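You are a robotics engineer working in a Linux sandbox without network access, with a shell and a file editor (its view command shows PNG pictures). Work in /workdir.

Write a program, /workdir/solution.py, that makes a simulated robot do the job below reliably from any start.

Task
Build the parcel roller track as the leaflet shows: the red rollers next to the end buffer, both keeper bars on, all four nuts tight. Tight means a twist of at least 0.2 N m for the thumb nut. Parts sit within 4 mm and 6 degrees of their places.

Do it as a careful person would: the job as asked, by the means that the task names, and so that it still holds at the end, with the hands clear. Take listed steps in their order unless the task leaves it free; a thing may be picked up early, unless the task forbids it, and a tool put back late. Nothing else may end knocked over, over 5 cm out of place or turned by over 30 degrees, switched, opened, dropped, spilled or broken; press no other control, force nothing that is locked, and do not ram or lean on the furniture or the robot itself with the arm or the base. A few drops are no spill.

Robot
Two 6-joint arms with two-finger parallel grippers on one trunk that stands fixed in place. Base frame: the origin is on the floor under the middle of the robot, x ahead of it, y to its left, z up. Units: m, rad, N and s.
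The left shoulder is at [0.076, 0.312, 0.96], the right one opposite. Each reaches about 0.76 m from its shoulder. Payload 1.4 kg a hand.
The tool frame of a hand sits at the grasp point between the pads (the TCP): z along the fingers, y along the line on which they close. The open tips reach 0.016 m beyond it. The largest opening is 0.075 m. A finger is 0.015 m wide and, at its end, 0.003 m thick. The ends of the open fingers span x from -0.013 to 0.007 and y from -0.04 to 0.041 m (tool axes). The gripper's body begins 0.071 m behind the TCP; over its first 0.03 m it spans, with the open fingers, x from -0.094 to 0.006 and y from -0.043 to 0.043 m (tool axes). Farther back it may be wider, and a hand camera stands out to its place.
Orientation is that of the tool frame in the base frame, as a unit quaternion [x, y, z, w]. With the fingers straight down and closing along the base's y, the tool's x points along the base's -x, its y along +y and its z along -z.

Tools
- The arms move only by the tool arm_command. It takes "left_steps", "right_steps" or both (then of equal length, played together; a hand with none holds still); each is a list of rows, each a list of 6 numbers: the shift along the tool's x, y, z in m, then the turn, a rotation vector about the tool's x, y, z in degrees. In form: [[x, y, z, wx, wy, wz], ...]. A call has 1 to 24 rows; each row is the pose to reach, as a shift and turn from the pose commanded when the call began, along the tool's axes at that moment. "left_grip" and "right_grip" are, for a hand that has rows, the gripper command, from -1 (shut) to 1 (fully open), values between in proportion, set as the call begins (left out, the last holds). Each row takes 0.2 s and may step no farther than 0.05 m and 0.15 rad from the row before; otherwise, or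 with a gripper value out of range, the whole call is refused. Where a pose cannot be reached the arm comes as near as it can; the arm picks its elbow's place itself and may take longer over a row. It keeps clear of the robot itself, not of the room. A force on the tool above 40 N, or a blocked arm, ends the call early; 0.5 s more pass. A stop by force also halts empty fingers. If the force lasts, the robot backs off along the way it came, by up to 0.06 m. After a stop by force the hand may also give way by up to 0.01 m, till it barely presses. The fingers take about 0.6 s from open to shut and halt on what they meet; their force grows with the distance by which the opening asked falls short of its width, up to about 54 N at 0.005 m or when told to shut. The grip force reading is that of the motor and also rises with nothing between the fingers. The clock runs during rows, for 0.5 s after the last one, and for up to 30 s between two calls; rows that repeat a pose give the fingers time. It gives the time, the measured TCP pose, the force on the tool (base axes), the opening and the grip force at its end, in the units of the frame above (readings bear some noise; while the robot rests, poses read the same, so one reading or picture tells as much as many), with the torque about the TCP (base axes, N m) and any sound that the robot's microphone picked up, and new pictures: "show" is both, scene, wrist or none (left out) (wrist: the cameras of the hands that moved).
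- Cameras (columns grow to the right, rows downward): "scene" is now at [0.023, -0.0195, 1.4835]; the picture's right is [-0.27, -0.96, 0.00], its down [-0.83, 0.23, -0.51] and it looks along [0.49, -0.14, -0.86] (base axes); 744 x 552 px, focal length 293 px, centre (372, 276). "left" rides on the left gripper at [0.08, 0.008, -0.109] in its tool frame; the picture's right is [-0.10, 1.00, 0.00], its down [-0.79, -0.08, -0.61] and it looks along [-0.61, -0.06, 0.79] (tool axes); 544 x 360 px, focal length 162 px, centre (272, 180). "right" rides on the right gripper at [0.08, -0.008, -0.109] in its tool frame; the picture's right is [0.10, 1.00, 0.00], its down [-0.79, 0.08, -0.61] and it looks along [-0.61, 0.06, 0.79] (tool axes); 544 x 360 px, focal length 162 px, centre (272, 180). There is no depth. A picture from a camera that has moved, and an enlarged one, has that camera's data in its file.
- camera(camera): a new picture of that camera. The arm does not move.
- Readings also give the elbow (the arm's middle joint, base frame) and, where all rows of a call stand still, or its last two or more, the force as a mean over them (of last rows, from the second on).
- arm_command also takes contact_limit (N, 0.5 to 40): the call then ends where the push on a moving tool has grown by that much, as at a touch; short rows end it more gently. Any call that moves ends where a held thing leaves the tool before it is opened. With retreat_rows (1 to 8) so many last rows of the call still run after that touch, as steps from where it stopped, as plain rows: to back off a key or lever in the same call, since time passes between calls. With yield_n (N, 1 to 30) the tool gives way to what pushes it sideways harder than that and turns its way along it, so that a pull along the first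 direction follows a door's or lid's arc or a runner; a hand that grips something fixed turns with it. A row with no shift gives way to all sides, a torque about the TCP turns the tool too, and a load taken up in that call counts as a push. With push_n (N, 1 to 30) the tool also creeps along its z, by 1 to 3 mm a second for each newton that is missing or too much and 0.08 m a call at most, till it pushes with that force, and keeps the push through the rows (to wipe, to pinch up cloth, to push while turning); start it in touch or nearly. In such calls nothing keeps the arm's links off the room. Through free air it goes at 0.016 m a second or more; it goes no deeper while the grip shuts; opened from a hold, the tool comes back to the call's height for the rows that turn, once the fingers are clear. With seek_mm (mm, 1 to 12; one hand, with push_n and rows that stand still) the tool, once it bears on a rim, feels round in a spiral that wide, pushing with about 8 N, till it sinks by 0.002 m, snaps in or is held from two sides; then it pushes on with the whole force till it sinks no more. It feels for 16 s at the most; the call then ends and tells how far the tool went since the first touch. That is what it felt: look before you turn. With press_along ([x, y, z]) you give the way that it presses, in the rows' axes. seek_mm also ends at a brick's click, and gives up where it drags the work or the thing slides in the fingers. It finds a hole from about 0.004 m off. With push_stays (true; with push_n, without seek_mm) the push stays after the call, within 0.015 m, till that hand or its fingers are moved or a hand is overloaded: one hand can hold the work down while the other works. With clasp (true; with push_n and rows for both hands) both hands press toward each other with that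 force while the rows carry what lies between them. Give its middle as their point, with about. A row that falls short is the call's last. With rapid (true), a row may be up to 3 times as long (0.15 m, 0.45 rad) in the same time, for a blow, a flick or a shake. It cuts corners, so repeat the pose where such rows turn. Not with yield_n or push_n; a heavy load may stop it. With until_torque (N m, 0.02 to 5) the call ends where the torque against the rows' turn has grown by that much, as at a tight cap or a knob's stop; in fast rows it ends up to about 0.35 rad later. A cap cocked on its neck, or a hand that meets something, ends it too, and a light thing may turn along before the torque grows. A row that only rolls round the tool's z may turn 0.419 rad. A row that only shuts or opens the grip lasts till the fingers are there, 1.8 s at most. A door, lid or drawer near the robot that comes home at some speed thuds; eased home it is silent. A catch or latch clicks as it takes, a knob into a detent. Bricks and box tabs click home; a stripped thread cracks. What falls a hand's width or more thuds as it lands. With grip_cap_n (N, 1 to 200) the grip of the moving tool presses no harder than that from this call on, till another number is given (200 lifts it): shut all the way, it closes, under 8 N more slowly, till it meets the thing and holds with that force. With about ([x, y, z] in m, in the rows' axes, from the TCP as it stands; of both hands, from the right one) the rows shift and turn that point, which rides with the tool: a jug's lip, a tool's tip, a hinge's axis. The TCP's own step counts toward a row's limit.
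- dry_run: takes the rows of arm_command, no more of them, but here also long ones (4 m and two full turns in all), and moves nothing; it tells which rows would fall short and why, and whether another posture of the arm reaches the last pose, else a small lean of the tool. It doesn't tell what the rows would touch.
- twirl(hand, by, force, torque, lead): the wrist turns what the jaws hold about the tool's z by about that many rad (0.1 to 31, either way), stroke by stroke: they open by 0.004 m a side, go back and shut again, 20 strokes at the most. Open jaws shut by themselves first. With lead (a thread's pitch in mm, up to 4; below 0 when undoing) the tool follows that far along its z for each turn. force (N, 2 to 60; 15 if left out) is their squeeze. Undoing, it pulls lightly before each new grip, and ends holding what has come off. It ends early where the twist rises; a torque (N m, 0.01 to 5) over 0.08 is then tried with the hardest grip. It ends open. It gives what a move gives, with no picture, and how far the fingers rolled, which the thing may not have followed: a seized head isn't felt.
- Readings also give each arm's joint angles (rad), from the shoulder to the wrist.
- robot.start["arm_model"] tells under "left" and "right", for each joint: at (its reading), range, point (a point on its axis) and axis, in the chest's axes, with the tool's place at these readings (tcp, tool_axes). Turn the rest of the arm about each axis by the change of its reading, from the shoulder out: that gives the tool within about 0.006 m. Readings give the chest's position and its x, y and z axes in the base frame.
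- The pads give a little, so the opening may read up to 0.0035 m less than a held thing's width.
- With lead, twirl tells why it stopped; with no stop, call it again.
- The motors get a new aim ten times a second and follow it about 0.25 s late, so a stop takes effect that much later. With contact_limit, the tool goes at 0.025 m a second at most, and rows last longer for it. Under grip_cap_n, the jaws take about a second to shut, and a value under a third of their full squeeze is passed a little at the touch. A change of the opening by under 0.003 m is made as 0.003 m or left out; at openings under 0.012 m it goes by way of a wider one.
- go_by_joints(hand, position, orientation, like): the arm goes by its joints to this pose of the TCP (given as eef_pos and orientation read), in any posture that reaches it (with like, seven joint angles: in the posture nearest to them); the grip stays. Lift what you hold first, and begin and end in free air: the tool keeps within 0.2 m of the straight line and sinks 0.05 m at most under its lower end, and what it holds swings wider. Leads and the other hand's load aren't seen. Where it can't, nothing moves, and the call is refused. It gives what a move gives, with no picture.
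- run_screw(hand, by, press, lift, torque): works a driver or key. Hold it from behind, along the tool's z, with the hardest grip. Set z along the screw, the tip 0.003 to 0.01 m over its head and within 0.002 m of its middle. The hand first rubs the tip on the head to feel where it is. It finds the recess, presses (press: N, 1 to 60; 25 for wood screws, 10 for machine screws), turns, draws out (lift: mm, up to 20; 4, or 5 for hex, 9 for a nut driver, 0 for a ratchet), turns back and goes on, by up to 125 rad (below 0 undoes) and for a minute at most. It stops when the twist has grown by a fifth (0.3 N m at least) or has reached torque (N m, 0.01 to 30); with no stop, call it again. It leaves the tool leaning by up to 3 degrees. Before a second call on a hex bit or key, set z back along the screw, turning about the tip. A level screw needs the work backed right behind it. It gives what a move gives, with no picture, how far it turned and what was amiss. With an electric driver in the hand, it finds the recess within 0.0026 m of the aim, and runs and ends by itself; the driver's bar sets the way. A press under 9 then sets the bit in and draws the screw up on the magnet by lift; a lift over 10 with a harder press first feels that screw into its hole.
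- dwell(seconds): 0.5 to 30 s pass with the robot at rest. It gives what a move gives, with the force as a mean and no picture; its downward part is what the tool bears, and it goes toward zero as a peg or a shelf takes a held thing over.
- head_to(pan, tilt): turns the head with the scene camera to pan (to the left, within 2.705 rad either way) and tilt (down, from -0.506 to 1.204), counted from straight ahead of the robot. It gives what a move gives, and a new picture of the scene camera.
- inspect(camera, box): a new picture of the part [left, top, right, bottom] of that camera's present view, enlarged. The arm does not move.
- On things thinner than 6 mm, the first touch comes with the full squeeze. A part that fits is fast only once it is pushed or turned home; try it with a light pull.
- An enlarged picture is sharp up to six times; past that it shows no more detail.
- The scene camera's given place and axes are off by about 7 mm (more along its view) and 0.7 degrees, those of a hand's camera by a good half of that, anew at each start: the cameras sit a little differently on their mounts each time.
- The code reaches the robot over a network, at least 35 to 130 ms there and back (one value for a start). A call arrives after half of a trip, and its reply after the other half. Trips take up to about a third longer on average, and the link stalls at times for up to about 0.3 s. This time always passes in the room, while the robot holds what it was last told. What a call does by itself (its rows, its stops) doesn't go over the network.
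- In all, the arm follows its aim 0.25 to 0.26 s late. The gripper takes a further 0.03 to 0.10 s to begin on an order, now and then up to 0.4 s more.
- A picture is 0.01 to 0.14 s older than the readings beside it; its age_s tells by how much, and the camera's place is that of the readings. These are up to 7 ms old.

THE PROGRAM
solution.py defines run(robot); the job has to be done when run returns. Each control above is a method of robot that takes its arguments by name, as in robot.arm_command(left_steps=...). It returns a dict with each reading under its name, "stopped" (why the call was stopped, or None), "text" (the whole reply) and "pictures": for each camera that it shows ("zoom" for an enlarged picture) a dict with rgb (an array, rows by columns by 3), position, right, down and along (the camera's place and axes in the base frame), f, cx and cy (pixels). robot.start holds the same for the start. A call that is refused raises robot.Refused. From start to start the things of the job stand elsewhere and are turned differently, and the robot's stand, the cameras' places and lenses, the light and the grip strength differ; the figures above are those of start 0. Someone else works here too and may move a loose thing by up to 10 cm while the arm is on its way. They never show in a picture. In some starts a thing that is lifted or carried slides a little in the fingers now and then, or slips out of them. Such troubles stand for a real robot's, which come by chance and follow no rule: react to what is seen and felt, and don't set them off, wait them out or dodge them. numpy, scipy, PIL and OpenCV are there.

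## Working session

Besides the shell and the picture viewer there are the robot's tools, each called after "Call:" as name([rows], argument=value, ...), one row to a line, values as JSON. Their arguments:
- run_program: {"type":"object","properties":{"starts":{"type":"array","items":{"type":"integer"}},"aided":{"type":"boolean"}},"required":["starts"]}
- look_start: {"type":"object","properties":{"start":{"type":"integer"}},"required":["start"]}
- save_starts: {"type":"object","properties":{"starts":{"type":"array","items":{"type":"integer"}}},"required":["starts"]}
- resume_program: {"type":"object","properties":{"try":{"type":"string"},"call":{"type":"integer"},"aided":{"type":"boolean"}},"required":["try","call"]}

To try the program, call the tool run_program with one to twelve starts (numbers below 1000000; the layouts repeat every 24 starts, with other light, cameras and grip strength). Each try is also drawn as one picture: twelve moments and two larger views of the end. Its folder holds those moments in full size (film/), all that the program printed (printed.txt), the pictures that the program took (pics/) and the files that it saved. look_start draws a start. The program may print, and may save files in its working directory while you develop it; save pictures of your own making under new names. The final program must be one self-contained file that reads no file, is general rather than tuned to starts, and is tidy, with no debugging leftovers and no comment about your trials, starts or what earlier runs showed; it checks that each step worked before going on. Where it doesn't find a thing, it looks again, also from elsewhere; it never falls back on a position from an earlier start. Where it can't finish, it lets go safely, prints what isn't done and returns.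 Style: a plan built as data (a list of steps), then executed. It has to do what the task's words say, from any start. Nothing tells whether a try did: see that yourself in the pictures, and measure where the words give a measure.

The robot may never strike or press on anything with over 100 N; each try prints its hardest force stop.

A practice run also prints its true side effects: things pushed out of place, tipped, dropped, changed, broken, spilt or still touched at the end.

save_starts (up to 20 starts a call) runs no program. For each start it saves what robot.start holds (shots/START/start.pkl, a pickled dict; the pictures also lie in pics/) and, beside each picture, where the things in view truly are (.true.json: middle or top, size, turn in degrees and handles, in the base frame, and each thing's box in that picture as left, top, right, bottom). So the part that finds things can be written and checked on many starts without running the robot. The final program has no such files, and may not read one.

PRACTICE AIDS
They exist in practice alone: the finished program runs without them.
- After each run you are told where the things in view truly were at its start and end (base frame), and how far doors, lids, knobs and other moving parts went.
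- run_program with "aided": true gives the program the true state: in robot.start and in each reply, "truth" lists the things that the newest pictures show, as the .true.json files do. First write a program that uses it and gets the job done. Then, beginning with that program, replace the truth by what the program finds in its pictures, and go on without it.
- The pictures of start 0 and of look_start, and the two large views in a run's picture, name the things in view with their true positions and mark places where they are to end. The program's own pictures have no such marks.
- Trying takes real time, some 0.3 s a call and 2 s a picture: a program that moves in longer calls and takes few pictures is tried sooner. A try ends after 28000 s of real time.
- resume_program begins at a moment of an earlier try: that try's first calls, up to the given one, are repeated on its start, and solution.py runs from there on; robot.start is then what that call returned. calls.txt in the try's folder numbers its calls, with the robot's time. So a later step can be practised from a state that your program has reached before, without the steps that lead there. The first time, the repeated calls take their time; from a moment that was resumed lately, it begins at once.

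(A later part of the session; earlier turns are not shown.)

```bash
cd /workdir/dev && wc -l p*.py x0.py e0.py mk.sh && cat mk.sh && cat p1_geom.py p2_shape.py p3_parts.py
```

```text
   70 p1_geom.py
  160 p2_shape.py
  111 p3_parts.py
  248 p4_see.py
   60 p5_arm.py
  160 p6_robot.py
  308 p7_scene.py
  266 p8_moves.py
  427 p9_job.py
   47 pa_run.py
   88 x0.py
    1 e0.py
    9 mk.sh
 1955 total
#!/bin/bash
# mk.sh [experiment.py [state.pkl]]: builds ../solution.py
cd /workdir/dev
if [ -n "$1" ]; then cat p[0-9a]_*.py x0.py $1 > ../solution.py; else cat p[0-9a]_*.py > ../solution.py; fi
if [ -n "$2" ]; then python3 -c "
import base64,zlib
print('RESUME=%r'%base64.b64encode(zlib.compress(open('$2','rb').read())).decode())" >> ../solution.py; fi
python3 -c "import ast;ast.parse(open('/workdir/solution.py').read())"
mkdir -p builds; cp ../solution.py builds/after_$(ls ../runs | cut -c1-3 | sort | tail -1).py
from itertools import product

import cv2
import numpy as np
from scipy.spatial.transform import Rotation

MM = 0.001
DEG = np.pi / 180
EX, EY, EZ = np.eye(3)
HANDS = ("left", "right")


# ---------------------------------------------------------------- rigid motions (4 x 4 matrices)

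def unit(v):
    v = np.asarray(v, float)
    return v / np.maximum(np.linalg.norm(v, axis=-1, keepdims=True), 1e-12)


def turn(rotvec):
    return Rotation.from_rotvec(rotvec).as_matrix()


def turn_of(R):
    return Rotation.from_matrix(R[:3, :3]).as_rotvec()


def pose(p=(0, 0, 0), R=np.eye(3)):
    T = np.eye(4)
    T[:3, :3], T[:3, 3] = R[:3, :3], p
    return T


def flat_pose(p, yaw):
    return pose(p, turn(EZ * yaw))


def inv(T):
    return pose(-T[:3, :3].T @ T[:3, 3], T[:3, :3].T)


def apply(T, points):
    return np.asarray(points, float) @ T[:3, :3].T + T[:3, 3]


def shifted(T, shift):
    return pose(T[:3, 3] + shift, T)


def nudged(T, step):
    """T shifted by step[:3] and turned about its own origin by step[3:], both in the outer axes."""
    return pose(T[:3, 3] + step[:3], turn(step[3:]) @ T[:3, :3])


def gap(A, B):
    """The step that takes pose A to pose B."""
    return np.r_[B[:3, 3] - A[:3, 3], turn_of(B[:3, :3] @ A[:3, :3].T)]


def yaw_of(T):
    return np.arctan2(T[1, 0], T[0, 0])


def wrap(angle, period=2 * np.pi):
    return (angle + period / 2) % period - period / 2


def length(v):
    return float(np.linalg.norm(v))


# ---------------------------------------------------------------- shapes

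TABLE, BLUE, YELLOW, WOOD, RED, STEEL, BLACK, HOLE, HAND, NOT_HAND = range(10)


class Shape:
    """A rigid thing made of convex blocks and round pieces, with points along its edges (sizes given in mm)."""

    SPACING = 1.5 * MM
    FACES = 10

    def __init__(self, ribbed=False):
        self.ribbed = ribbed        # its round pieces have no clean outline
        self.planes, self.block_colours, self.rounds, self.holes = [], [], [], []
        self.points, self.tangents, self.corners = [], [], []

    def line(self, a, b):
        n = max(1, int(length(b - a) / self.SPACING))
        self.points.append(a + np.outer((np.arange(n) + 0.5) / n, b - a))
        self.tangents.append(np.tile(unit(b - a), (n, 1)))

    def circle(self, centre, axis, radius):
        e1 = unit(np.cross(axis, EX if abs(axis[0]) < 0.9 else EY))
        e2 = np.cross(axis, e1)
        a = np.linspace(0, 2 * np.pi, max(24, int(radius * 2 * np.pi / MM)), endpoint=False)[:, None]
        self.points.append(centre + radius * (np.cos(a) * e1 + np.sin(a) * e2))
        self.tangents.append(np.cos(a) * e2 - np.sin(a) * e1)

    def block(self, colour, near, far, edges_above=-np.inf):
        """The convex body between two matching polygons; edges that lie wholly below edges_above are not used."""
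        near, far = np.array(near, float) * MM, np.array(far, float) * MM
        n, middle = len(near), (near.mean(0) + far.mean(0)) / 2
        faces = [near[:3], far[:3]] + [np.array([near[i], near[(i + 1) % n], far[i]]) for i in range(n)]
        planes = []
        for a, b, c in faces:
            normal = unit(np.cross(b - a, c - a))
            normal *= np.sign(normal @ (a - middle))
            planes.append(np.r_[normal, normal @ a])
        self.planes.append(planes + planes[:1] * (self.FACES - len(planes)))
        self.block_colours.append(colour)
        self.corners += [near, far]
        for i in range(n):
            for a, b in ((near[i], near[i - 1]), (far[i], far[i - 1]), (near[i], far[i])):
                if max(a[2], b[2]) > edges_above * MM:
                    self.line(a, b)

    def wall(self, colour, outline, y, edges_above=-np.inf):
        """An outline in x and z, drawn out from y[0] to y[1]."""
        self.block(colour, *([(x, side, z) for x, z in outline] for side in y), edges_above)

    def box(self, colour, x, y, z, edges_above=-np.inf):
        self.wall(colour, [(x[0], z[0]), (x[1], z[0]), (x[1], z[1]), (x[0], z[1])], y, edges_above)

    def round(self, colour, a, b, radius, end_radius=None, rims=(True, True)):
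        a, b = np.array(a, float) * MM, np.array(b, float) * MM
        radii = radius * MM, (end_radius or radius) * MM
        self.rounds.append((a, b, *radii, colour))
        spread = max(radii) * np.sqrt(1 - unit(b - a) ** 2)
        self.corners += [np.array([p + s * spread for p in (a, b) for s in (-1, 1)])]
        for centre, r, wanted in zip((a, b), radii, rims):
            if wanted:
                self.circle(centre, unit(b - a), r)

    def hole(self, centre, radius):
        """The mouth of a hole along z."""
        self.holes.append((np.array(centre, float) * MM, radius * MM))
        self.circle(self.holes[-1][0], EZ, radius * MM)

    def done(self):
        self.planes = np.array(self.planes).reshape(-1, self.FACES, 4)
        self.block_colours = np.array(self.block_colours, int)
        self.points, self.tangents = np.vstack(self.points), np.vstack(self.tangents)
        corners = np.vstack(self.corners)
        self.low, self.high = corners.min(0), corners.max(0)
        return self

    def edges(self, eye):
        """Points and tangents of all edges, with the outlines of the round pieces as seen from eye."""
        points, tangents = [self.points], [self.tangents]
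        for a, b, r0, r1, _ in () if self.ribbed else self.rounds:
            axis = unit(b - a)
            out = eye - a - axis * ((eye - a) @ axis)
            along = (eye - a) @ axis / length(b - a)
            cos = (r0 + (r1 - r0) * along) / max(length(out), 1e-9)
            n = int(length(b - a) / self.SPACING)
            if abs(cos) < 1 and n:
                for side in (-1, 1):
                    radial = unit(out) * cos + side * np.cross(axis, unit(out)) * np.sqrt(1 - cos ** 2)
                    p, q = a + r0 * radial, b + r1 * radial
                    points.append(p + np.outer((np.arange(n) + 0.5) / n, q - p))
                    tangents.append(np.tile(unit(q - p), (n, 1)))
        return np.vstack(points), np.vstack(tangents)

    def cast(self, eye, rays):
        """Where the rays from eye first meet the shape: distance, colour and normal."""
        depth, colour, normal = np.full(len(rays), np.inf), np.zeros(len(rays), int), np.zeros((len(rays), 3))
        safe = np.where(np.abs(rays) < 1e-9, 1e-9, rays)
        t0, t1 = (self.low - eye) / safe, (self.high - eye) / safe
        near = np.flatnonzero(np.maximum(np.minimum(t0, t1).max(1), 0) <= np.maximum(t0, t1).min(1) + 1e-6)
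        if not len(near):
            return depth, colour, normal
        d, rows = rays[near], np.arange(len(near))

        def keep(t, c, n):
            better = t < depth[near]
            i = near[better]
            depth[i], colour[i], normal[i] = t[better], np.broadcast_to(c, t.shape)[better], n[better]

        if len(self.planes):
            normals = self.planes[..., :3].transpose(1, 0, 2)
            room = (self.planes[..., 3] - self.planes[..., :3] @ eye).T[:, None, :].astype(np.float32)
            speed = (d @ normals.transpose(0, 2, 1)).astype(np.float32)
            t = room / np.where(np.abs(speed) < 1e-9, 1e-9, speed)
            entries = np.where(speed <= -1e-9, t, -np.inf)
            enter, leave = entries.max(0), np.where(speed > -1e-9, t, np.inf).min(0)
            enter = np.where((enter < leave) & (enter > 0), enter, np.inf)
            block = enter.argmin(1)
            keep(enter[rows, block], self.block_colours[block], normals[entries[:, rows, block].argmax(0), block])
        for a, b, r0, r1, c in self.rounds:
            axis, size, o = unit(b - a), length(b - a), eye - a
            slope, oa, da = (r1 - r0) / size, o @ axis, d @ axis
            oc, dc, r = o - oa * axis, d - np.outer(da, axis), r0 + slope * oa
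            qa, qb, qc = (dc ** 2).sum(1) - (slope * da) ** 2, dc @ oc - r * slope * da, oc @ oc - r ** 2
            disc = qb ** 2 - qa * qc
            t = (-qb - np.sqrt(np.maximum(disc, 0))) / np.where(np.abs(qa) < 1e-12, 1e-12, qa)
            h = oa + t * da
            keep(np.where((disc > 0) & (t > 0) & (h >= 0) & (h <= size), t, np.inf), c,
                 unit(unit(oc + t[:, None] * dc) - slope * axis))
            if not 0 <= oa <= size:
                level, radius, facing = (0, r0, -axis) if oa < 0 else (size, r1, axis)
                t = (level - oa) / np.where(np.abs(da) < 1e-9, 1e-9, da)
                inside = np.linalg.norm(oc + t[:, None] * dc, axis=1) < radius
                keep(np.where(inside & (t > 0), t, np.inf), c, np.tile(facing, (len(d), 1)))
        hit = near[np.isfinite(depth[near])]
        for centre, radius in self.holes:
            spot = eye + rays[hit] * depth[hit, None] - centre
            colour[hit[(np.hypot(spot[:, 0], spot[:, 1]) < radius) & (np.abs(spot[:, 2]) < 0.2 * MM)]] = HOLE
        return depth, colour, normal

    def distance(self, points):
        """About how far each point is outside the shape (below 0: inside)."""
        best = np.full(len(points), np.inf)
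        if len(self.planes):
            best = (self.planes[..., :3] @ points.T - self.planes[..., 3:]).max(1).min(0)
        for a, b, r0, r1, _ in self.rounds:
            along = (points - a) @ unit(b - a)
            out = np.linalg.norm(points - a - np.outer(along, unit(b - a)), axis=1) - max(r0, r1)
            best = np.minimum(best, np.maximum(out, np.maximum(-along, along - length(b - a))))
        return best

    def comb(self, colour, x, y, z, slots, slot_width, slot_floor, bevel):
        """A rail along x with bevelled slots across its top."""
        self.box(colour, x, y, (z[0], slot_floor), z[0])
        ends = [x[0]] + [s + side * slot_width / 2 for s in slots for side in (-1, 1)] + [x[1]]
        for a, b in zip(ends[::2], ends[1::2]):
            rise = [(b, z[1])] if b == x[1] else [(b, z[1] - bevel[1]), (b - bevel[0], z[1])]
            fall = [(a, z[1])] if a == x[0] else [(a + bevel[0], z[1]), (a, z[1] - bevel[1])]
            self.wall(colour, [(a, slot_floor), (b, slot_floor)] + rise + fall, y, slot_floor)


# ---------------------------------------------------------------- the kit (sizes in mm)

SLOTS = -171.5 + 45 * np.arange(8)          # along the frame, towards the end buffer
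STUDS = (-201, 173)
RAIL_Y, RAIL_TOP, SLOT_FLOOR, AXLE_Z, STUD_TOP = 75, 45, 36, 40, 74
PIN_X, PIN_Y, PIN_TOP, TIE_TOP = 201.3, 35, 58, 30
TIES = ((-214, -189, 18), (-26.5, -1.5, 18), (188.5, 214, TIE_TOP))
RACK_SLOTS, RACK_AXLE_Z = 45 * (np.arange(4) - 1.5), 24.7
BAR_HOLE = 187


def frame_shape():
    s = Shape()
    for side in (-1, 1):
        y = side * RAIL_Y
        s.comb(BLUE, (-214, 214), (y - 8, y + 8), (4, RAIL_TOP), SLOTS, 9, SLOT_FLOOR, (2, 2))
        for x in STUDS:
            s.round(STEEL, (x, y, RAIL_TOP), (x, y, STUD_TOP - 0.5), 2.9, rims=(False, False))
        s.round(STEEL, (PIN_X, side * PIN_Y, TIE_TOP), (PIN_X, side * PIN_Y, PIN_TOP - 1), 4, rims=(False, False))
    for *x, top in TIES:
        s.box(BLUE, x, (8 - RAIL_Y, RAIL_Y - 8), (4, top), 4)
    return s.done()


def rack_shape():
    s = Shape()
    s.box(WOOD, (-84, 84), (-69, 69), (0, 6), 0)
    for y in ((-83, -69), (69, 83)):
        s.comb(WOOD, (-84, 84), y, (0, 28), RACK_SLOTS, 10, 20.7, (1.5, 1.5))
    return s.done()


def roller_shape(colour):
    s = Shape()
    s.round(colour, (0, -61.2, 0), (0, 61.2, 0), 14.1)
    for side in (-1, 1):
        s.round(BLACK, (0, side * 61.2, 0), (0, side * 64.6, 0), 14.1, 12.7, rims=(False, True))
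        s.round(STEEL, (0, side * 64.6, 0), (0, side * 81.7, 0), 3.8, rims=(False, True))
    return s.done()


def bar_shape():
    s = Shape()
    s.box(YELLOW, (-198, 198), (-8, 8), (-8, 8))
    for x in (-BAR_HOLE, BAR_HOLE):
        s.hole((x, 0, 8), 3.5)
    return s.done()


def buffer_shape():
    s = Shape()
    s.box(BLACK, (-10.7, 10.7), (-50, 50), (-25, 25))
    for y in (-PIN_Y, PIN_Y):
        s.hole((0, y, 25), 4.8)
    return s.done()


def nut_shape():
    s = Shape(ribbed=True)
    s.round(BLACK, (0, 0, -3.9), (0, 0, 9), 13.1)
    s.round(YELLOW, (0, 0, -9), (0, 0, -3.9), 9.2, rims=(True, False))
    s.hole((0, 0, 9), 3.3)
    return s.done()


# A finger of a shut hand, in the tool's axes: at each z, its span in x and in y.
FINGER = np.array([(16, 6.5, -4.8, 0.1, 2.8), (2.9, 6.3, -16.4, 0.05, 5.2), (-11.2, 6.7, -29, 0.9, 7.6),
                   (-27.2, 6.5, -44.6, 2.2, 14.35), (-47.1, 6.4, -54, 2.2, 22.7), (-66.5, 5.4, -52.1, 3.3, 29)])


def finger_shape(side):
    sections = [[(x, side * y, z) for x, y in ((near, pad), (far, pad), (far, back), (near, back))]
                for z, near, far, pad, back in FINGER]
    s = Shape()
    for a, b in zip(sections, sections[1:]):
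        s.block(HAND, a, b)
    return s.done()


def gripper_shape():
    s = Shape()
    s.box(HAND, (-96, 8), (-50, 50), (-101, -64))
    s.round(HAND, (-44, 0, -101), (-44, 0, -210), 40)
    s.round(HAND, (-10, 0, -150), (85, 0, -125), 8)
    return s.done()


def finger_skin():
    points = []
    for z in range(16, -69, -4):
        near, _, pad, back = (np.interp(-z, -FINGER[:, 0], column) for column in FINGER.T[1:])
        far = np.interp(-z, (-16, 71), (-4.8, -94))
        points += [(x, y, z) for x in np.linspace(near, far, int((near - far) / 6) + 2) for y in (pad, back)]
        points.append((far, (pad + back) / 2, z))
    return np.array(points) * MM


def hand_skin(opening):
    """Points all over the parts of a hand that come near the work: fingers, gripper and camera."""
    finger = FINGER_SKIN + EY * opening / 2
    return np.vstack([finger, finger * (1, -1, 1), GRIPPER_SKIN])


FINGER_SKIN = finger_skin()
GRIPPER_SKIN = MM * np.array([(x, y, -70) for x in range(-96, 9, 13) for y in range(-45, 46, 15)]
                             + [(x, y, z) for x, z in ((96, -97), (80, -109), (110, -115)) for y in range(-30, 31, 10)])
SHAPES = {"frame": frame_shape(), "rack": rack_shape(), "steel": roller_shape(STEEL), "red": roller_shape(RED),
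          "bar": bar_shape(), "buffer": buffer_shape(), "nut": nut_shape(), "hand": gripper_shape()}
FINGERS = {side: finger_shape(side) for side in (-1, 1)}
```

```bash
cd /workdir/dev && cat p4_see.py
```

```text
# ---------------------------------------------------------------- pictures and the fit of shapes to them

FEW = 20        # edge points: fewer prove little


class Thing:
    """Something with a pose T, and mostly a shape. It moves with its parent: the table, a rack, the frame or a hand."""

    def __init__(self, kind, T, parent=None, shape=None):
        self.kind, self.shape = kind, shape or SHAPES.get(kind)
        self.parent, self.local = None, None
        self.grips, self.origin = {}, None      # while it is held: by which hands, and where it can be put back
        self.seat = None                        # the place on its parent that slots or pins keep it in
        self.seen, self.sought, self.cov = 0, 0, None
        self.put(T, parent)

    def put(self, T, parent=None):
        self.parent = parent or self.parent
        self.local = inv(self.parent.T) @ T if self.parent else T

    @property
    def T(self):
        return self.parent.T @ self.local if self.parent else self.local

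    @property
    def p(self):
        return self.T[:3, 3]

    @property
    def line(self):
        """The thing itself and all that it rides on."""
        return [self] + (self.parent.line if self.parent else [])

    def hold(self, hands):
        """Notes the poses of the hands that grip it, in its own axes."""
        self.grips = {hand: inv(self.T) @ hand.T for hand in hands}

    def follow(self):
        """Takes the pose that agrees best with where the hands that grip it are now."""
        marks = 0.01 * np.vstack([np.eye(3), -np.eye(3)])
        own = np.vstack([apply(G, marks) for G in self.grips.values()])
        now = np.vstack([apply(hand.T, marks) for hand in self.grips])
        R = Rotation.align_vectors(now - now.mean(0), own - own.mean(0))[0].as_matrix()
        self.put(pose(now.mean(0) - R @ own.mean(0), R))

    @property
    def share(self):
        """The share of its visible edges that the last fit found where they should be."""
        return self.seen / max(self.sought, FEW)


def told_pose(shot):
    axes = np.array([shot["right"], shot["down"], shot["along"]], float).T
    return pose(shot["position"], Rotation.from_matrix(axes).as_matrix())


def table_colour(rgb):
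    x = rgb[::3, ::3].reshape(-1, 3).astype(float) + 1
    green = (x[:, 1] > 1.12 * x[:, 0]) & (x[:, 1] > 1.04 * x[:, 2]) & (x[:, 1] < 1.35 * x[:, 2]) & (x[:, 1] > 50)
    return np.median(x[green], 0) if green.mean() > 0.02 else None


def likeness(rgb, green):
    """For each colour in the last axis: how much it looks like TABLE, BLUE, ... (0 to 1), judged against the table."""
    def over(x, edge, width):
        return np.clip((x - edge) / width + 0.5, 0, 1)

    log = np.log((rgb + 4) / (green + 4))
    a, b, light = log[..., 0] - log[..., 1], log[..., 2] - log[..., 1], log.mean(-1)
    blue = over(b - a, 0.3, 0.2)
    red = over(a, 0.72, 0.2)
    yellow = over(-b - a, 0.05, 0.2) * over(-b, 0.3, 0.15)
    wood = over(a - b, 0.3, 0.15) * over(a, 0.22, 0.1) * (1 - yellow) * (1 - red)
    greenish = over(-np.hypot(a, b), -0.15, 0.1)
    table = greenish * over(light, -1.1, 0.3)
    plain = (1 - blue) * (1 - red) * (1 - yellow)
    steel = plain * over(light, -0.8, 0.3) * (1 - 0.7 * table) * (1 - 0.7 * wood)
    black = plain * over(-light, 0.38, 0.35) * (1 - 0.7 * table)
    return np.stack([(table + greenish) / 2, blue, yellow, wood, red, steel, black, over(-light, 0, 0.4),
                     plain * over(-light, 0.4, 0.3), 1 - plain * over(-light, 0.55, 0.3)], -1)


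class Picture:
    def __init__(self, shot, camera, green):
        self.camera = camera
        self.rgb = shot["rgb"][..., :3].astype(np.float32)
        self.f, self.centre = shot["f"], np.array([shot["cx"], shot["cy"]], float)
        self.size = np.array(self.rgb.shape[1::-1])
        self.green = green
        self.blurred = {}

    def project(self, points):
        """Pixels of points that are given in the camera's axes."""
        return self.centre + self.f * points[..., :2] / np.maximum(points[..., 2:], 1e-3)

    def rays(self, pixels):
        pixels = np.asarray(pixels, float)
        return unit(np.concatenate([(pixels - self.centre) / self.f, np.ones_like(pixels[..., :1])], -1))

    def sample(self, pixels, scale):
        if scale not in self.blurred:
            self.blurred[scale] = cv2.GaussianBlur(self.rgb, (0, 0), 0.6 * scale)
        grid = (pixels - 0.5).astype(np.float32)
        return cv2.remap(self.blurred[scale], grid, None, cv2.INTER_LINEAR, borderMode=cv2.BORDER_REPLICATE)

    def place(self, things):
        """The things' shapes with their poses in the camera's axes."""
        view = inv(self.camera.T)
        return [(thing.shape, view @ thing.T) for thing in things]


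def cast(placed, rays):
    """First hits of the camera's rays on (shape, pose in the camera's axes) pairs: depth, colour, normal."""
    depth, colour, normal = np.full(len(rays), np.inf), np.full(len(rays), TABLE), np.zeros((len(rays), 3))
    for shape, T in placed:
        t, c, n = shape.cast(inv(T)[:3, 3], rays @ T[:3, :3])
        better = t < depth
        depth[better], colour[better], normal[better] = t[better], c[better], n[better] @ T[:3, :3].T
    return depth, colour, normal


def visible_edges(picture, placed, wanted, scale, most=400):
    """Edge points of placed[i], i in wanted, that the picture should show, with the colours on their two sides."""
    owner, local, seen_at, across = [], [], [], []
    for i in wanted:
        shape, T = placed[i]
        points, tangents = shape.edges(inv(T)[:3, 3])
        X = apply(T, points)
        pixels = picture.project(X)
        run = picture.project(X + MM * tangents @ T[:3, :3].T) - pixels
        speed = np.linalg.norm(run, axis=1)
        ok = np.flatnonzero((X[:, 2] > 0.02) & (speed > 0.2 * picture.f * MM / np.maximum(X[:, 2], 0.02))
                            & np.all((pixels > 4 * scale) & (pixels < picture.size - 4 * scale), 1))
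        steps = np.cumsum(np.minimum(speed[ok] * Shape.SPACING / MM, 3 * scale))
        if len(ok):
            ok = ok[np.unique((steps / max(3 * scale, steps[-1] / (3 * most))).astype(int), return_index=True)[1]]
        owner.append(np.full(len(ok), i))
        local.append(points[ok])
        seen_at.append(X[ok])
        across.append(unit(run[ok][:, ::-1] * [1, -1]))
    owner, local, X, across = (np.concatenate(v) for v in (owner, local, seen_at, across))
    ok = cast(placed, unit(X))[0] > np.linalg.norm(X, axis=1) - 0.4 * MM
    owner, local, X, across = owner[ok], local[ok], X[ok], across[ok]
    offsets = np.array([-2.2 * scale, -0.1, 0.1, 2.2 * scale])[:, None, None]
    depth, colour, normal = cast(placed, picture.rays(picture.project(X) + offsets * across).reshape(-1, 3))
    depth, colour, normal = depth.reshape(4, -1), colour.reshape(4, -1), normal.reshape(4, -1, 3)
    rise = (normal[3] - normal[0]) @ picture.camera.T[2, :3]
    finger = np.array([shape in FINGERS.values() for shape, _ in placed])[owner]
    plain = (colour[0] == colour[1]) & (colour[2] == colour[3]) & (finger | np.all(colour != HAND, 0))
    crease = ((normal[1] * normal[2]).sum(1) < 0.9) & (np.abs(rise) > 0.5) & (colour[0] != STEEL) & ~finger
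    ok = plain & ((colour[0] != colour[3]) | crease)
    colour[(colour != HAND) & finger] = NOT_HAND
    matt_crease = (colour[0] == colour[3]) & (colour[0] != YELLOW)
    sign = np.sign(rise) * matt_crease + (colour[0] == HOLE) - 1 * (colour[3] == HOLE)
    return owner[ok], local[ok], X[ok], across[ok], colour[0][ok], colour[3][ok], sign[ok]


def find_edges(picture, pixels, across, before, after, sign, scale, reach):
    """Searches across each expected edge for a step between its two colours. Gives pixels and which were found."""
    reach = np.broadcast_to(reach, len(pixels))[:, None]
    n = int(np.ceil(reach.max() / scale * 2))
    offsets = np.arange(-n - 6, n + 7) * scale / 2
    line = pixels[:, None] + offsets[:, None] * across[:, None]
    side = (across[:, ::-1] * [1, -1])[:, None] * scale
    profile = sum(picture.sample(line + k * side, scale) for k in (-1, 0, 1)) / 3
    like = likeness(profile, picture.green)
    root = np.sqrt(profile + 4)
    step = root[:, 7:-3] - root[:, 3:-7]
    strength = np.where(sign[:, None] == 0, np.linalg.norm(step, axis=2), step.sum(2) * sign[:, None] / 1.73)
    rows = np.arange(len(pixels))
    other = like[rows, :, np.maximum(before, after)]
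    like[..., TABLE] = np.maximum(like[..., TABLE], 0.5 - other)        # beyond the table, anything else may show
    like[..., YELLOW] = np.maximum(like[..., YELLOW], 0.6 * like[..., WOOD])        # brown where it mirrors the hand
    gate = like[rows, 1:-11, before] * like[rows, 11:-1, after]
    lower, middle, upper = strength[:, :-2], strength[:, 1:-1], strength[:, 2:]
    peak = (middle >= lower) & (middle > upper) & (middle > 0.3) & (gate > 0.2) & (np.abs(offsets[6:-6]) <= reach)
    score = peak * gate * middle / (middle + 1.5) * np.exp(-0.5 * (offsets[6:-6] / (0.7 * reach)) ** 2)
    best = score.argmax(1)
    lower, middle, upper = lower[rows, best], middle[rows, best], upper[rows, best]
    fine = np.clip((upper - lower) / np.maximum(2 * (2 * middle - lower - upper), 1e-6), -0.5, 0.5)
    return pixels + (offsets[6 + best] + fine * scale / 2)[:, None] * across, score[rows, best] > 0


def fit(pictures, things, doubts, slack, wanted=None):
    """Moves all that is in doubt (things, cameras, what carries them) until the things' edges match the pictures.

    doubts tells how far each may be off, in shifts and turns along its own axes; slack, how far (rad) each round
    searches. Only the edges of the wanted things count (left out: all but the robot); the others just hide.
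    """
    free = list(doubts)
    prior = [thing.local for thing in free]
    weight = 1 / np.square(np.concatenate([doubts[thing] for thing in free]))
    wanted = wanted or [thing for thing in things if thing.kind not in ("hand", "finger")]
    indices = [things.index(thing) for thing in wanted]

    def misses(picture, owner, local, found, across, moves):
        stack, camera = np.array([thing.T for thing in things])[owner], picture.camera.T
        points = np.einsum("nij,nj->ni", stack[:, :3, :3], local) + stack[:, :3, 3]
        X = apply(inv(camera), points)
        z = np.maximum(X[:, 2], 1e-3)
        pull = np.c_[across, -(across * X[:, :2]).sum(1) / z] * (picture.f / z)[:, None] @ camera[:3, :3].T
        J = np.zeros((len(X), len(weight)))
        for k, thing in enumerate(free):
            rows, T = np.flatnonzero(moves[owner, k]), thing.T
            own = pull[rows] @ T[:3, :3] * moves[owner[rows], k, None]
            J[rows, 6 * k:6 * k + 6] = np.c_[own, np.cross(apply(inv(T), points[rows]), own)]
        return ((found - picture.project(X)) * across).sum(1), J

    for angle in slack:
        matches, sought = [], np.zeros(len(things), int)
        for picture in pictures:
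            scale = int(np.clip(angle * picture.f / 12, 1, 3))
            owner, local, X, across, *looks = visible_edges(picture, picture.place(things), indices, scale)
            if len(owner):
                reach = np.maximum(3, angle * picture.f * np.clip(0.18 / X[:, 2], 1, 3))
                found, ok = find_edges(picture, picture.project(X), across, *looks, scale, reach)
                moves = np.array([[(f in thing.line) - (f in picture.camera.line) for f in free] for thing in things])
                matches.append((picture, reach[ok], owner[ok], local[ok], found[ok], across[ok], moves))
                sought += np.bincount(owner, minlength=len(things))
        for narrowing in (0.6, 0.4, 0.25, 0.15, 0.1):
            offs = [inv(thing.local) @ P for thing, P in zip(free, prior)]
            pull = weight * np.concatenate([np.r_[off[:3, 3], turn_of(off)] for off in offs])
            normal, seen = np.diag(weight), np.zeros(len(things), int)
            for picture, reach, *match in matches:
                miss, J = misses(picture, *match)
                width = np.maximum(0.6, narrowing * reach)
                w = 0.1 / width ** 2 / (1 + (miss / width) ** 2) ** 2
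                normal += J.T @ (J * w[:, None])
                pull += J.T @ (w * miss)
                seen += np.bincount(match[0][np.abs(miss) < np.maximum(1.5, 0.3 * reach)], minlength=len(things))
            for thing, step in zip(free, np.linalg.solve(normal, pull).reshape(-1, 6)):
                thing.local = thing.local @ pose(step[:3], turn(step[3:]))
    for i in indices:
        things[i].seen, things[i].sought = seen[i], sought[i]
    cov = np.linalg.inv(normal)
    for k, thing in enumerate(free):
        thing.cov = cov[6 * k:6 * k + 6, 6 * k:6 * k + 6]
    return seen.sum() / max(sought.sum(), FEW)


def doubt(shift, angle):
    """Doubt along and about a thing's x, y and z, given in mm and degrees."""
    return np.maximum(np.r_[np.broadcast_to(shift, 3) * MM, np.broadcast_to(angle, 3) * DEG], 1e-6)


def flat_doubt(shift, angle):
    return doubt((shift, shift, 0), (0, 0, angle))
```

```bash
cd /workdir/dev && cat p5_arm.py p6_robot.py
```

```text
# ---------------------------------------------------------------- an arm's kinematics

def skew(v):
    return np.array([[0, -v[2], v[1]], [v[2], 0, -v[0]], [-v[1], v[0], 0]])


class Chain:
    """Forward and inverse kinematics from the arm model that the robot gives at the start."""

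    STRAIGHT = np.array([0, 1, 0, 0, 1, 0]) * np.pi / 2     # the arm points ahead, level

    def __init__(self, start, side):
        model = start["arm_model"][side]
        chest = pose(start["chest position"], np.array(start["chest axes"]).T)
        self.joints = [i for i, (low, high) in enumerate(model["range"]) if high > low]
        self.rest = np.array(model["at"])[self.joints]
        self.low, self.high = np.array(model["range"])[self.joints].T
        self.points = apply(chest, model["point"])[self.joints]
        self.axes = unit(np.array(model["axis"])[self.joints] @ chest[:3, :3].T)
        self.tool = chest @ pose(model["tcp"], Rotation.from_matrix(np.array(model["tool_axes"]).T).as_matrix())
        self.tool, self.points, self.axes = self.posture(self.STRAIGHT)
        self.rest = self.STRAIGHT
        self.base, self.shoulder, elbow, self.wrist, yaw_point, roll_point = self.points
        self.crossing = np.array([yaw_point[0], self.base[1], roll_point[2]])
        self.sense = np.round((self.axes * [EZ, EY, EY, EY, EZ, EX]).sum(1))
        self.upper, self.lower = (complex(*v[::2]) for v in (elbow - self.shoulder, self.wrist - elbow))

    def posture(self, q):
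        """The tool's pose, and each joint's point and axis."""
        R, t, points, axes = np.eye(3), np.zeros(3), [], []
        for point, axis, spin in zip(self.points, self.axes, turn(self.axes * (q - self.rest)[:, None])):
            points.append(R @ point + t)
            axes.append(R @ axis)
            R = R @ spin
            t = points[-1] - R @ point
        return pose(t, R) @ self.tool, np.array(points), np.array(axes)

    def jacobian(self, q):
        T, points, axes = self.posture(q)
        return np.vstack([np.cross(axes, T[:3, 3] - points).T, axes.T])

    def solve(self, T):
        """The joint angles for a tool pose, and the room left (m of reach; 10 degrees of a joint count as 0.03)."""
        moved = T @ inv(self.tool)
        crossing = apply(moved, self.crossing)
        swing = np.arctan2(*(crossing - self.base)[1::-1])
        R = turn(-EZ * swing) @ moved[:3, :3]
        pitch, roll = np.arctan2(-R[2, 0], R[0, 0]), np.arctan2(-R[1, 2], R[1, 1])
        side = np.arcsin(np.clip(R[1, 0], -1, 1))
        out = length((crossing - self.base)[:2]) - (self.shoulder - self.base)[0]
        span = complex(out, crossing[2] - self.shoulder[2])
        span -= complex(*(self.crossing - self.wrist)[::2]) * np.exp(-1j * pitch)
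        a, b = abs(self.upper), abs(self.lower)
        bend = np.arccos(np.clip((abs(span) ** 2 - a * a - b * b) / (2 * a * b), -1, 1))
        lift = np.angle(span / (a + b * np.exp(-1j * bend)))
        shoulder, elbow = np.angle(self.upper) - lift, bend + np.angle(self.lower / self.upper)
        q = self.STRAIGHT + self.sense * [swing, shoulder, elbow, pitch - shoulder - elbow, side, roll]
        return q, min(a + b - abs(span), 0.17 * np.minimum(q - self.low, self.high - q).min())


# ---------------------------------------------------------------- the robot

DOWN = np.diag([-1.0, 1.0, -1.0])


def tool_turn(yaw=0.0, lean=0.0, tip=0.0):
    """Fingers down, leaning away from the camera's side by lean, then tipped sideways about the yawed x."""
    return turn(EZ * yaw) @ turn(EX * tip) @ turn(-EY * lean) @ DOWN


def between(A, B, share):
    """A pose on the way from A to B, whose yaw never passes behind the arm."""
    a, b = (Rotation.from_matrix(T[:3, :3] @ DOWN).as_euler("ZXY") for T in (A, B))
    R = Rotation.from_euler("ZXY", a + share * (b - a)).as_matrix() @ DOWN
    return pose(A[:3, 3] + share * (B[:3, 3] - A[:3, 3]), R)


class Hand(Thing):
    """An arm's hand: where it is told to be (aim), where it reads (read) and where it truly is (T).

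    The error of the reading is learnt from the hand's pictures, by a Kalman filter over the offsets of the six joints,
    the offset of the arm's foot, and a local rest that fades as the hand moves on.
    """

    SPREAD = np.r_[doubt(0, 2)[3:], doubt(0, 2)[3:], doubt(12, 0.8), doubt(1.5, 0.4)]
    WIDEST = 0.075

    def __init__(self, start, side):
        super().__init__("hand", np.eye(4))
        self.side, self.outward = side, 1 if side == "left" else -1
        self.chain = Chain(start, side)
        self.fingers = [Thing("finger", np.eye(4), self, FINGERS[s]) for s in FINGERS]
        self.error, self.error_cov = np.zeros(18), np.diag(self.SPREAD ** 2)
        self.note(start)
        self.aim, self.last_look, self.aim_known, self.calibrated = self.read, self.read, True, False
        self.last_open = self.WIDEST
        self.camera = Thing("camera", told_pose(start["pictures"][side]), self)

    def note(self, reply):
        side = self.side
        self.read = pose(reply[side + "_eef_pos"], Rotation.from_quat(reply[side + "_orientation"]).as_matrix())
        self.opening = reply[side + "_opening"]
        self.force, self.torque = np.array(reply[side + "_force"]), np.array(reply[side + "_torque"])
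        self.local = self.truly(self.read)
        for s, finger in zip(FINGERS, self.fingers):
            finger.local = pose(EY * s * self.opening / 2)

    def effect(self, read):
        """How the error's 18 numbers move the tool at this reading."""
        foot = np.eye(6)
        foot[:3, 3:] = -skew(read[:3, 3] - self.chain.base)
        return np.c_[self.chain.jacobian(self.chain.solve(read)[0]), foot, np.eye(6)]

    def truly(self, read):
        return nudged(read, self.effect(read) @ self.error)

    def reading_for(self, T, rounds=3):
        read = T
        for _ in range(rounds):
            read = nudged(T, -self.effect(read) @ self.error)
        return read

    def room(self, T):
        return self.chain.solve(self.reading_for(T, 1))[1]

    def path(self, A, B):
        """The way between two readings, as a function of its share: straight, or else by the joints and no lower."""
        (qa, room_a), (qb, room_b) = self.chain.solve(A), self.chain.solve(B)

        def straight(share):
            return between(A, B, share)

        def by_joints(share):
            T = self.chain.posture(qa + share * (qb - qa))[0]
            return shifted(T, EZ * max(0.0, (straight(share) - T)[2, 3]))

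        least = min(self.chain.solve(straight(k / 8))[1] for k in range(1, 8))
        return by_joints if least < min(0.008, room_a, room_b) - 0.001 and min(room_a, room_b) > 0 else straight

    def learn(self):
        """Takes the pose that a fit has just given the hand into the filter."""
        way = gap(self.last_look, self.read)
        keep = np.r_[np.ones(12), np.full(6, np.exp(-0.15 - length(way[:3]) / 0.1 - length(way[3:]) / 0.5))]
        error = keep * self.error
        cov = self.error_cov * np.outer(keep, keep) + np.diag((1 - keep ** 2) * self.SPREAD ** 2)
        H, axes = self.effect(self.read), np.kron(np.eye(2), self.T[:3, :3])
        found = gap(self.read, self.T)
        gain = cov @ H.T @ np.linalg.inv(H @ cov @ H.T + axes @ self.cov @ axes.T)
        self.error, self.error_cov = error + gain @ (found - H @ error), cov - gain @ H @ cov
        self.error[12:] += found - H @ self.error
        self.last_look = self.read

    def unsure(self):
        """The doubt about the hand's pose, along its own axes."""
        H = np.kron(np.eye(2), self.T[:3, :3].T) @ self.effect(self.read)
        return np.hypot(np.sqrt(np.diag(H @ self.error_cov @ H.T)), doubt(2.5, 0.7))


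class Body:
    """The robot's calls, with moves given as lists of poses."""

    def __init__(self, robot):
        self.robot, self.reply = robot, robot.start
        self.hands = [Hand(robot.start, side) for side in HANDS]
        self.greens = {}

    def call(self, name, **arguments):
        self.reply = getattr(self.robot, name)(**arguments)
        if "left_eef_pos" in self.reply:
            for hand in self.hands:
                hand.note(self.reply)
        return self.reply

    def picture(self, name, camera, box=None):
        """A new picture of a camera, or of a box in its view."""
        if box is None:
            shot = self.call("camera", camera=name)["pictures"][name]
        else:
            shot = self.call("inspect", camera=name, box=[int(edge) for edge in box])["pictures"]["zoom"]
        return self.developed(name, shot, camera, box is None or name not in HANDS)

    def developed(self, name, shot, camera, shows_table=True):
        green = table_colour(shot["rgb"]) if shows_table else None
        if green is not None:
            self.greens[name] = green
        return Picture(shot, camera, self.greens.get(name, np.array([100.0, 130.0, 110.0])))

    def play(self, rows, opening=None, **options):
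        """Sends each hand its list of aims, one a row. Tells why the arms stopped early, if they did."""
        count = len(next(iter(rows.values())))
        for first in range(0, count, 24):
            arguments = dict(options)
            for hand, aims in rows.items():
                steps = [inv(hand.aim) @ aim for aim in aims[first:first + 24]]
                arguments[hand.side + "_steps"] = [np.r_[D[:3, 3], turn_of(D) / DEG].tolist() for D in steps]
                if opening is not None:
                    arguments[hand.side + "_grip"] = 2 * opening / Hand.WIDEST - 1
                    hand.last_open = opening or hand.last_open
            reply = self.call("arm_command", **arguments)
            stopped = reply["stopped"] or "out of reach" in reply["text"] and "cut short at the end of the arm's reach"
            for hand, aims in rows.items():
                hand.aim = hand.read if stopped else aims[first:first + 24][-1]
                hand.aim_known &= not stopped
            if stopped:
                return stopped
        return None

    def move(self, ways, speed=0.15, **options):
        """Takes each hand's aim through its list of poses, in step with the other hand's."""
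        rows = {hand: [] for hand in ways}
        ends = [{hand: hand.aim for hand in ways}] + [dict(zip(ways, poses)) for poses in zip(*ways.values())]
        for begin, end in zip(ends, ends[1:]):
            paths = {hand: hand.path(begin[hand], end[hand]) for hand in ways}
            gaps = [gap(path(k / 8), path((k + 1) / 8)) for path in paths.values() for k in range(8)]
            count = int(8 * max(max(length(g[:3]) / (0.2 * speed), length(g[3:]) / 0.14) for g in gaps)) + 1
            for hand, path in paths.items():
                rows[hand] += [path((k + 1) / count) for k in range(count)]
        return self.play(rows, **options)
```

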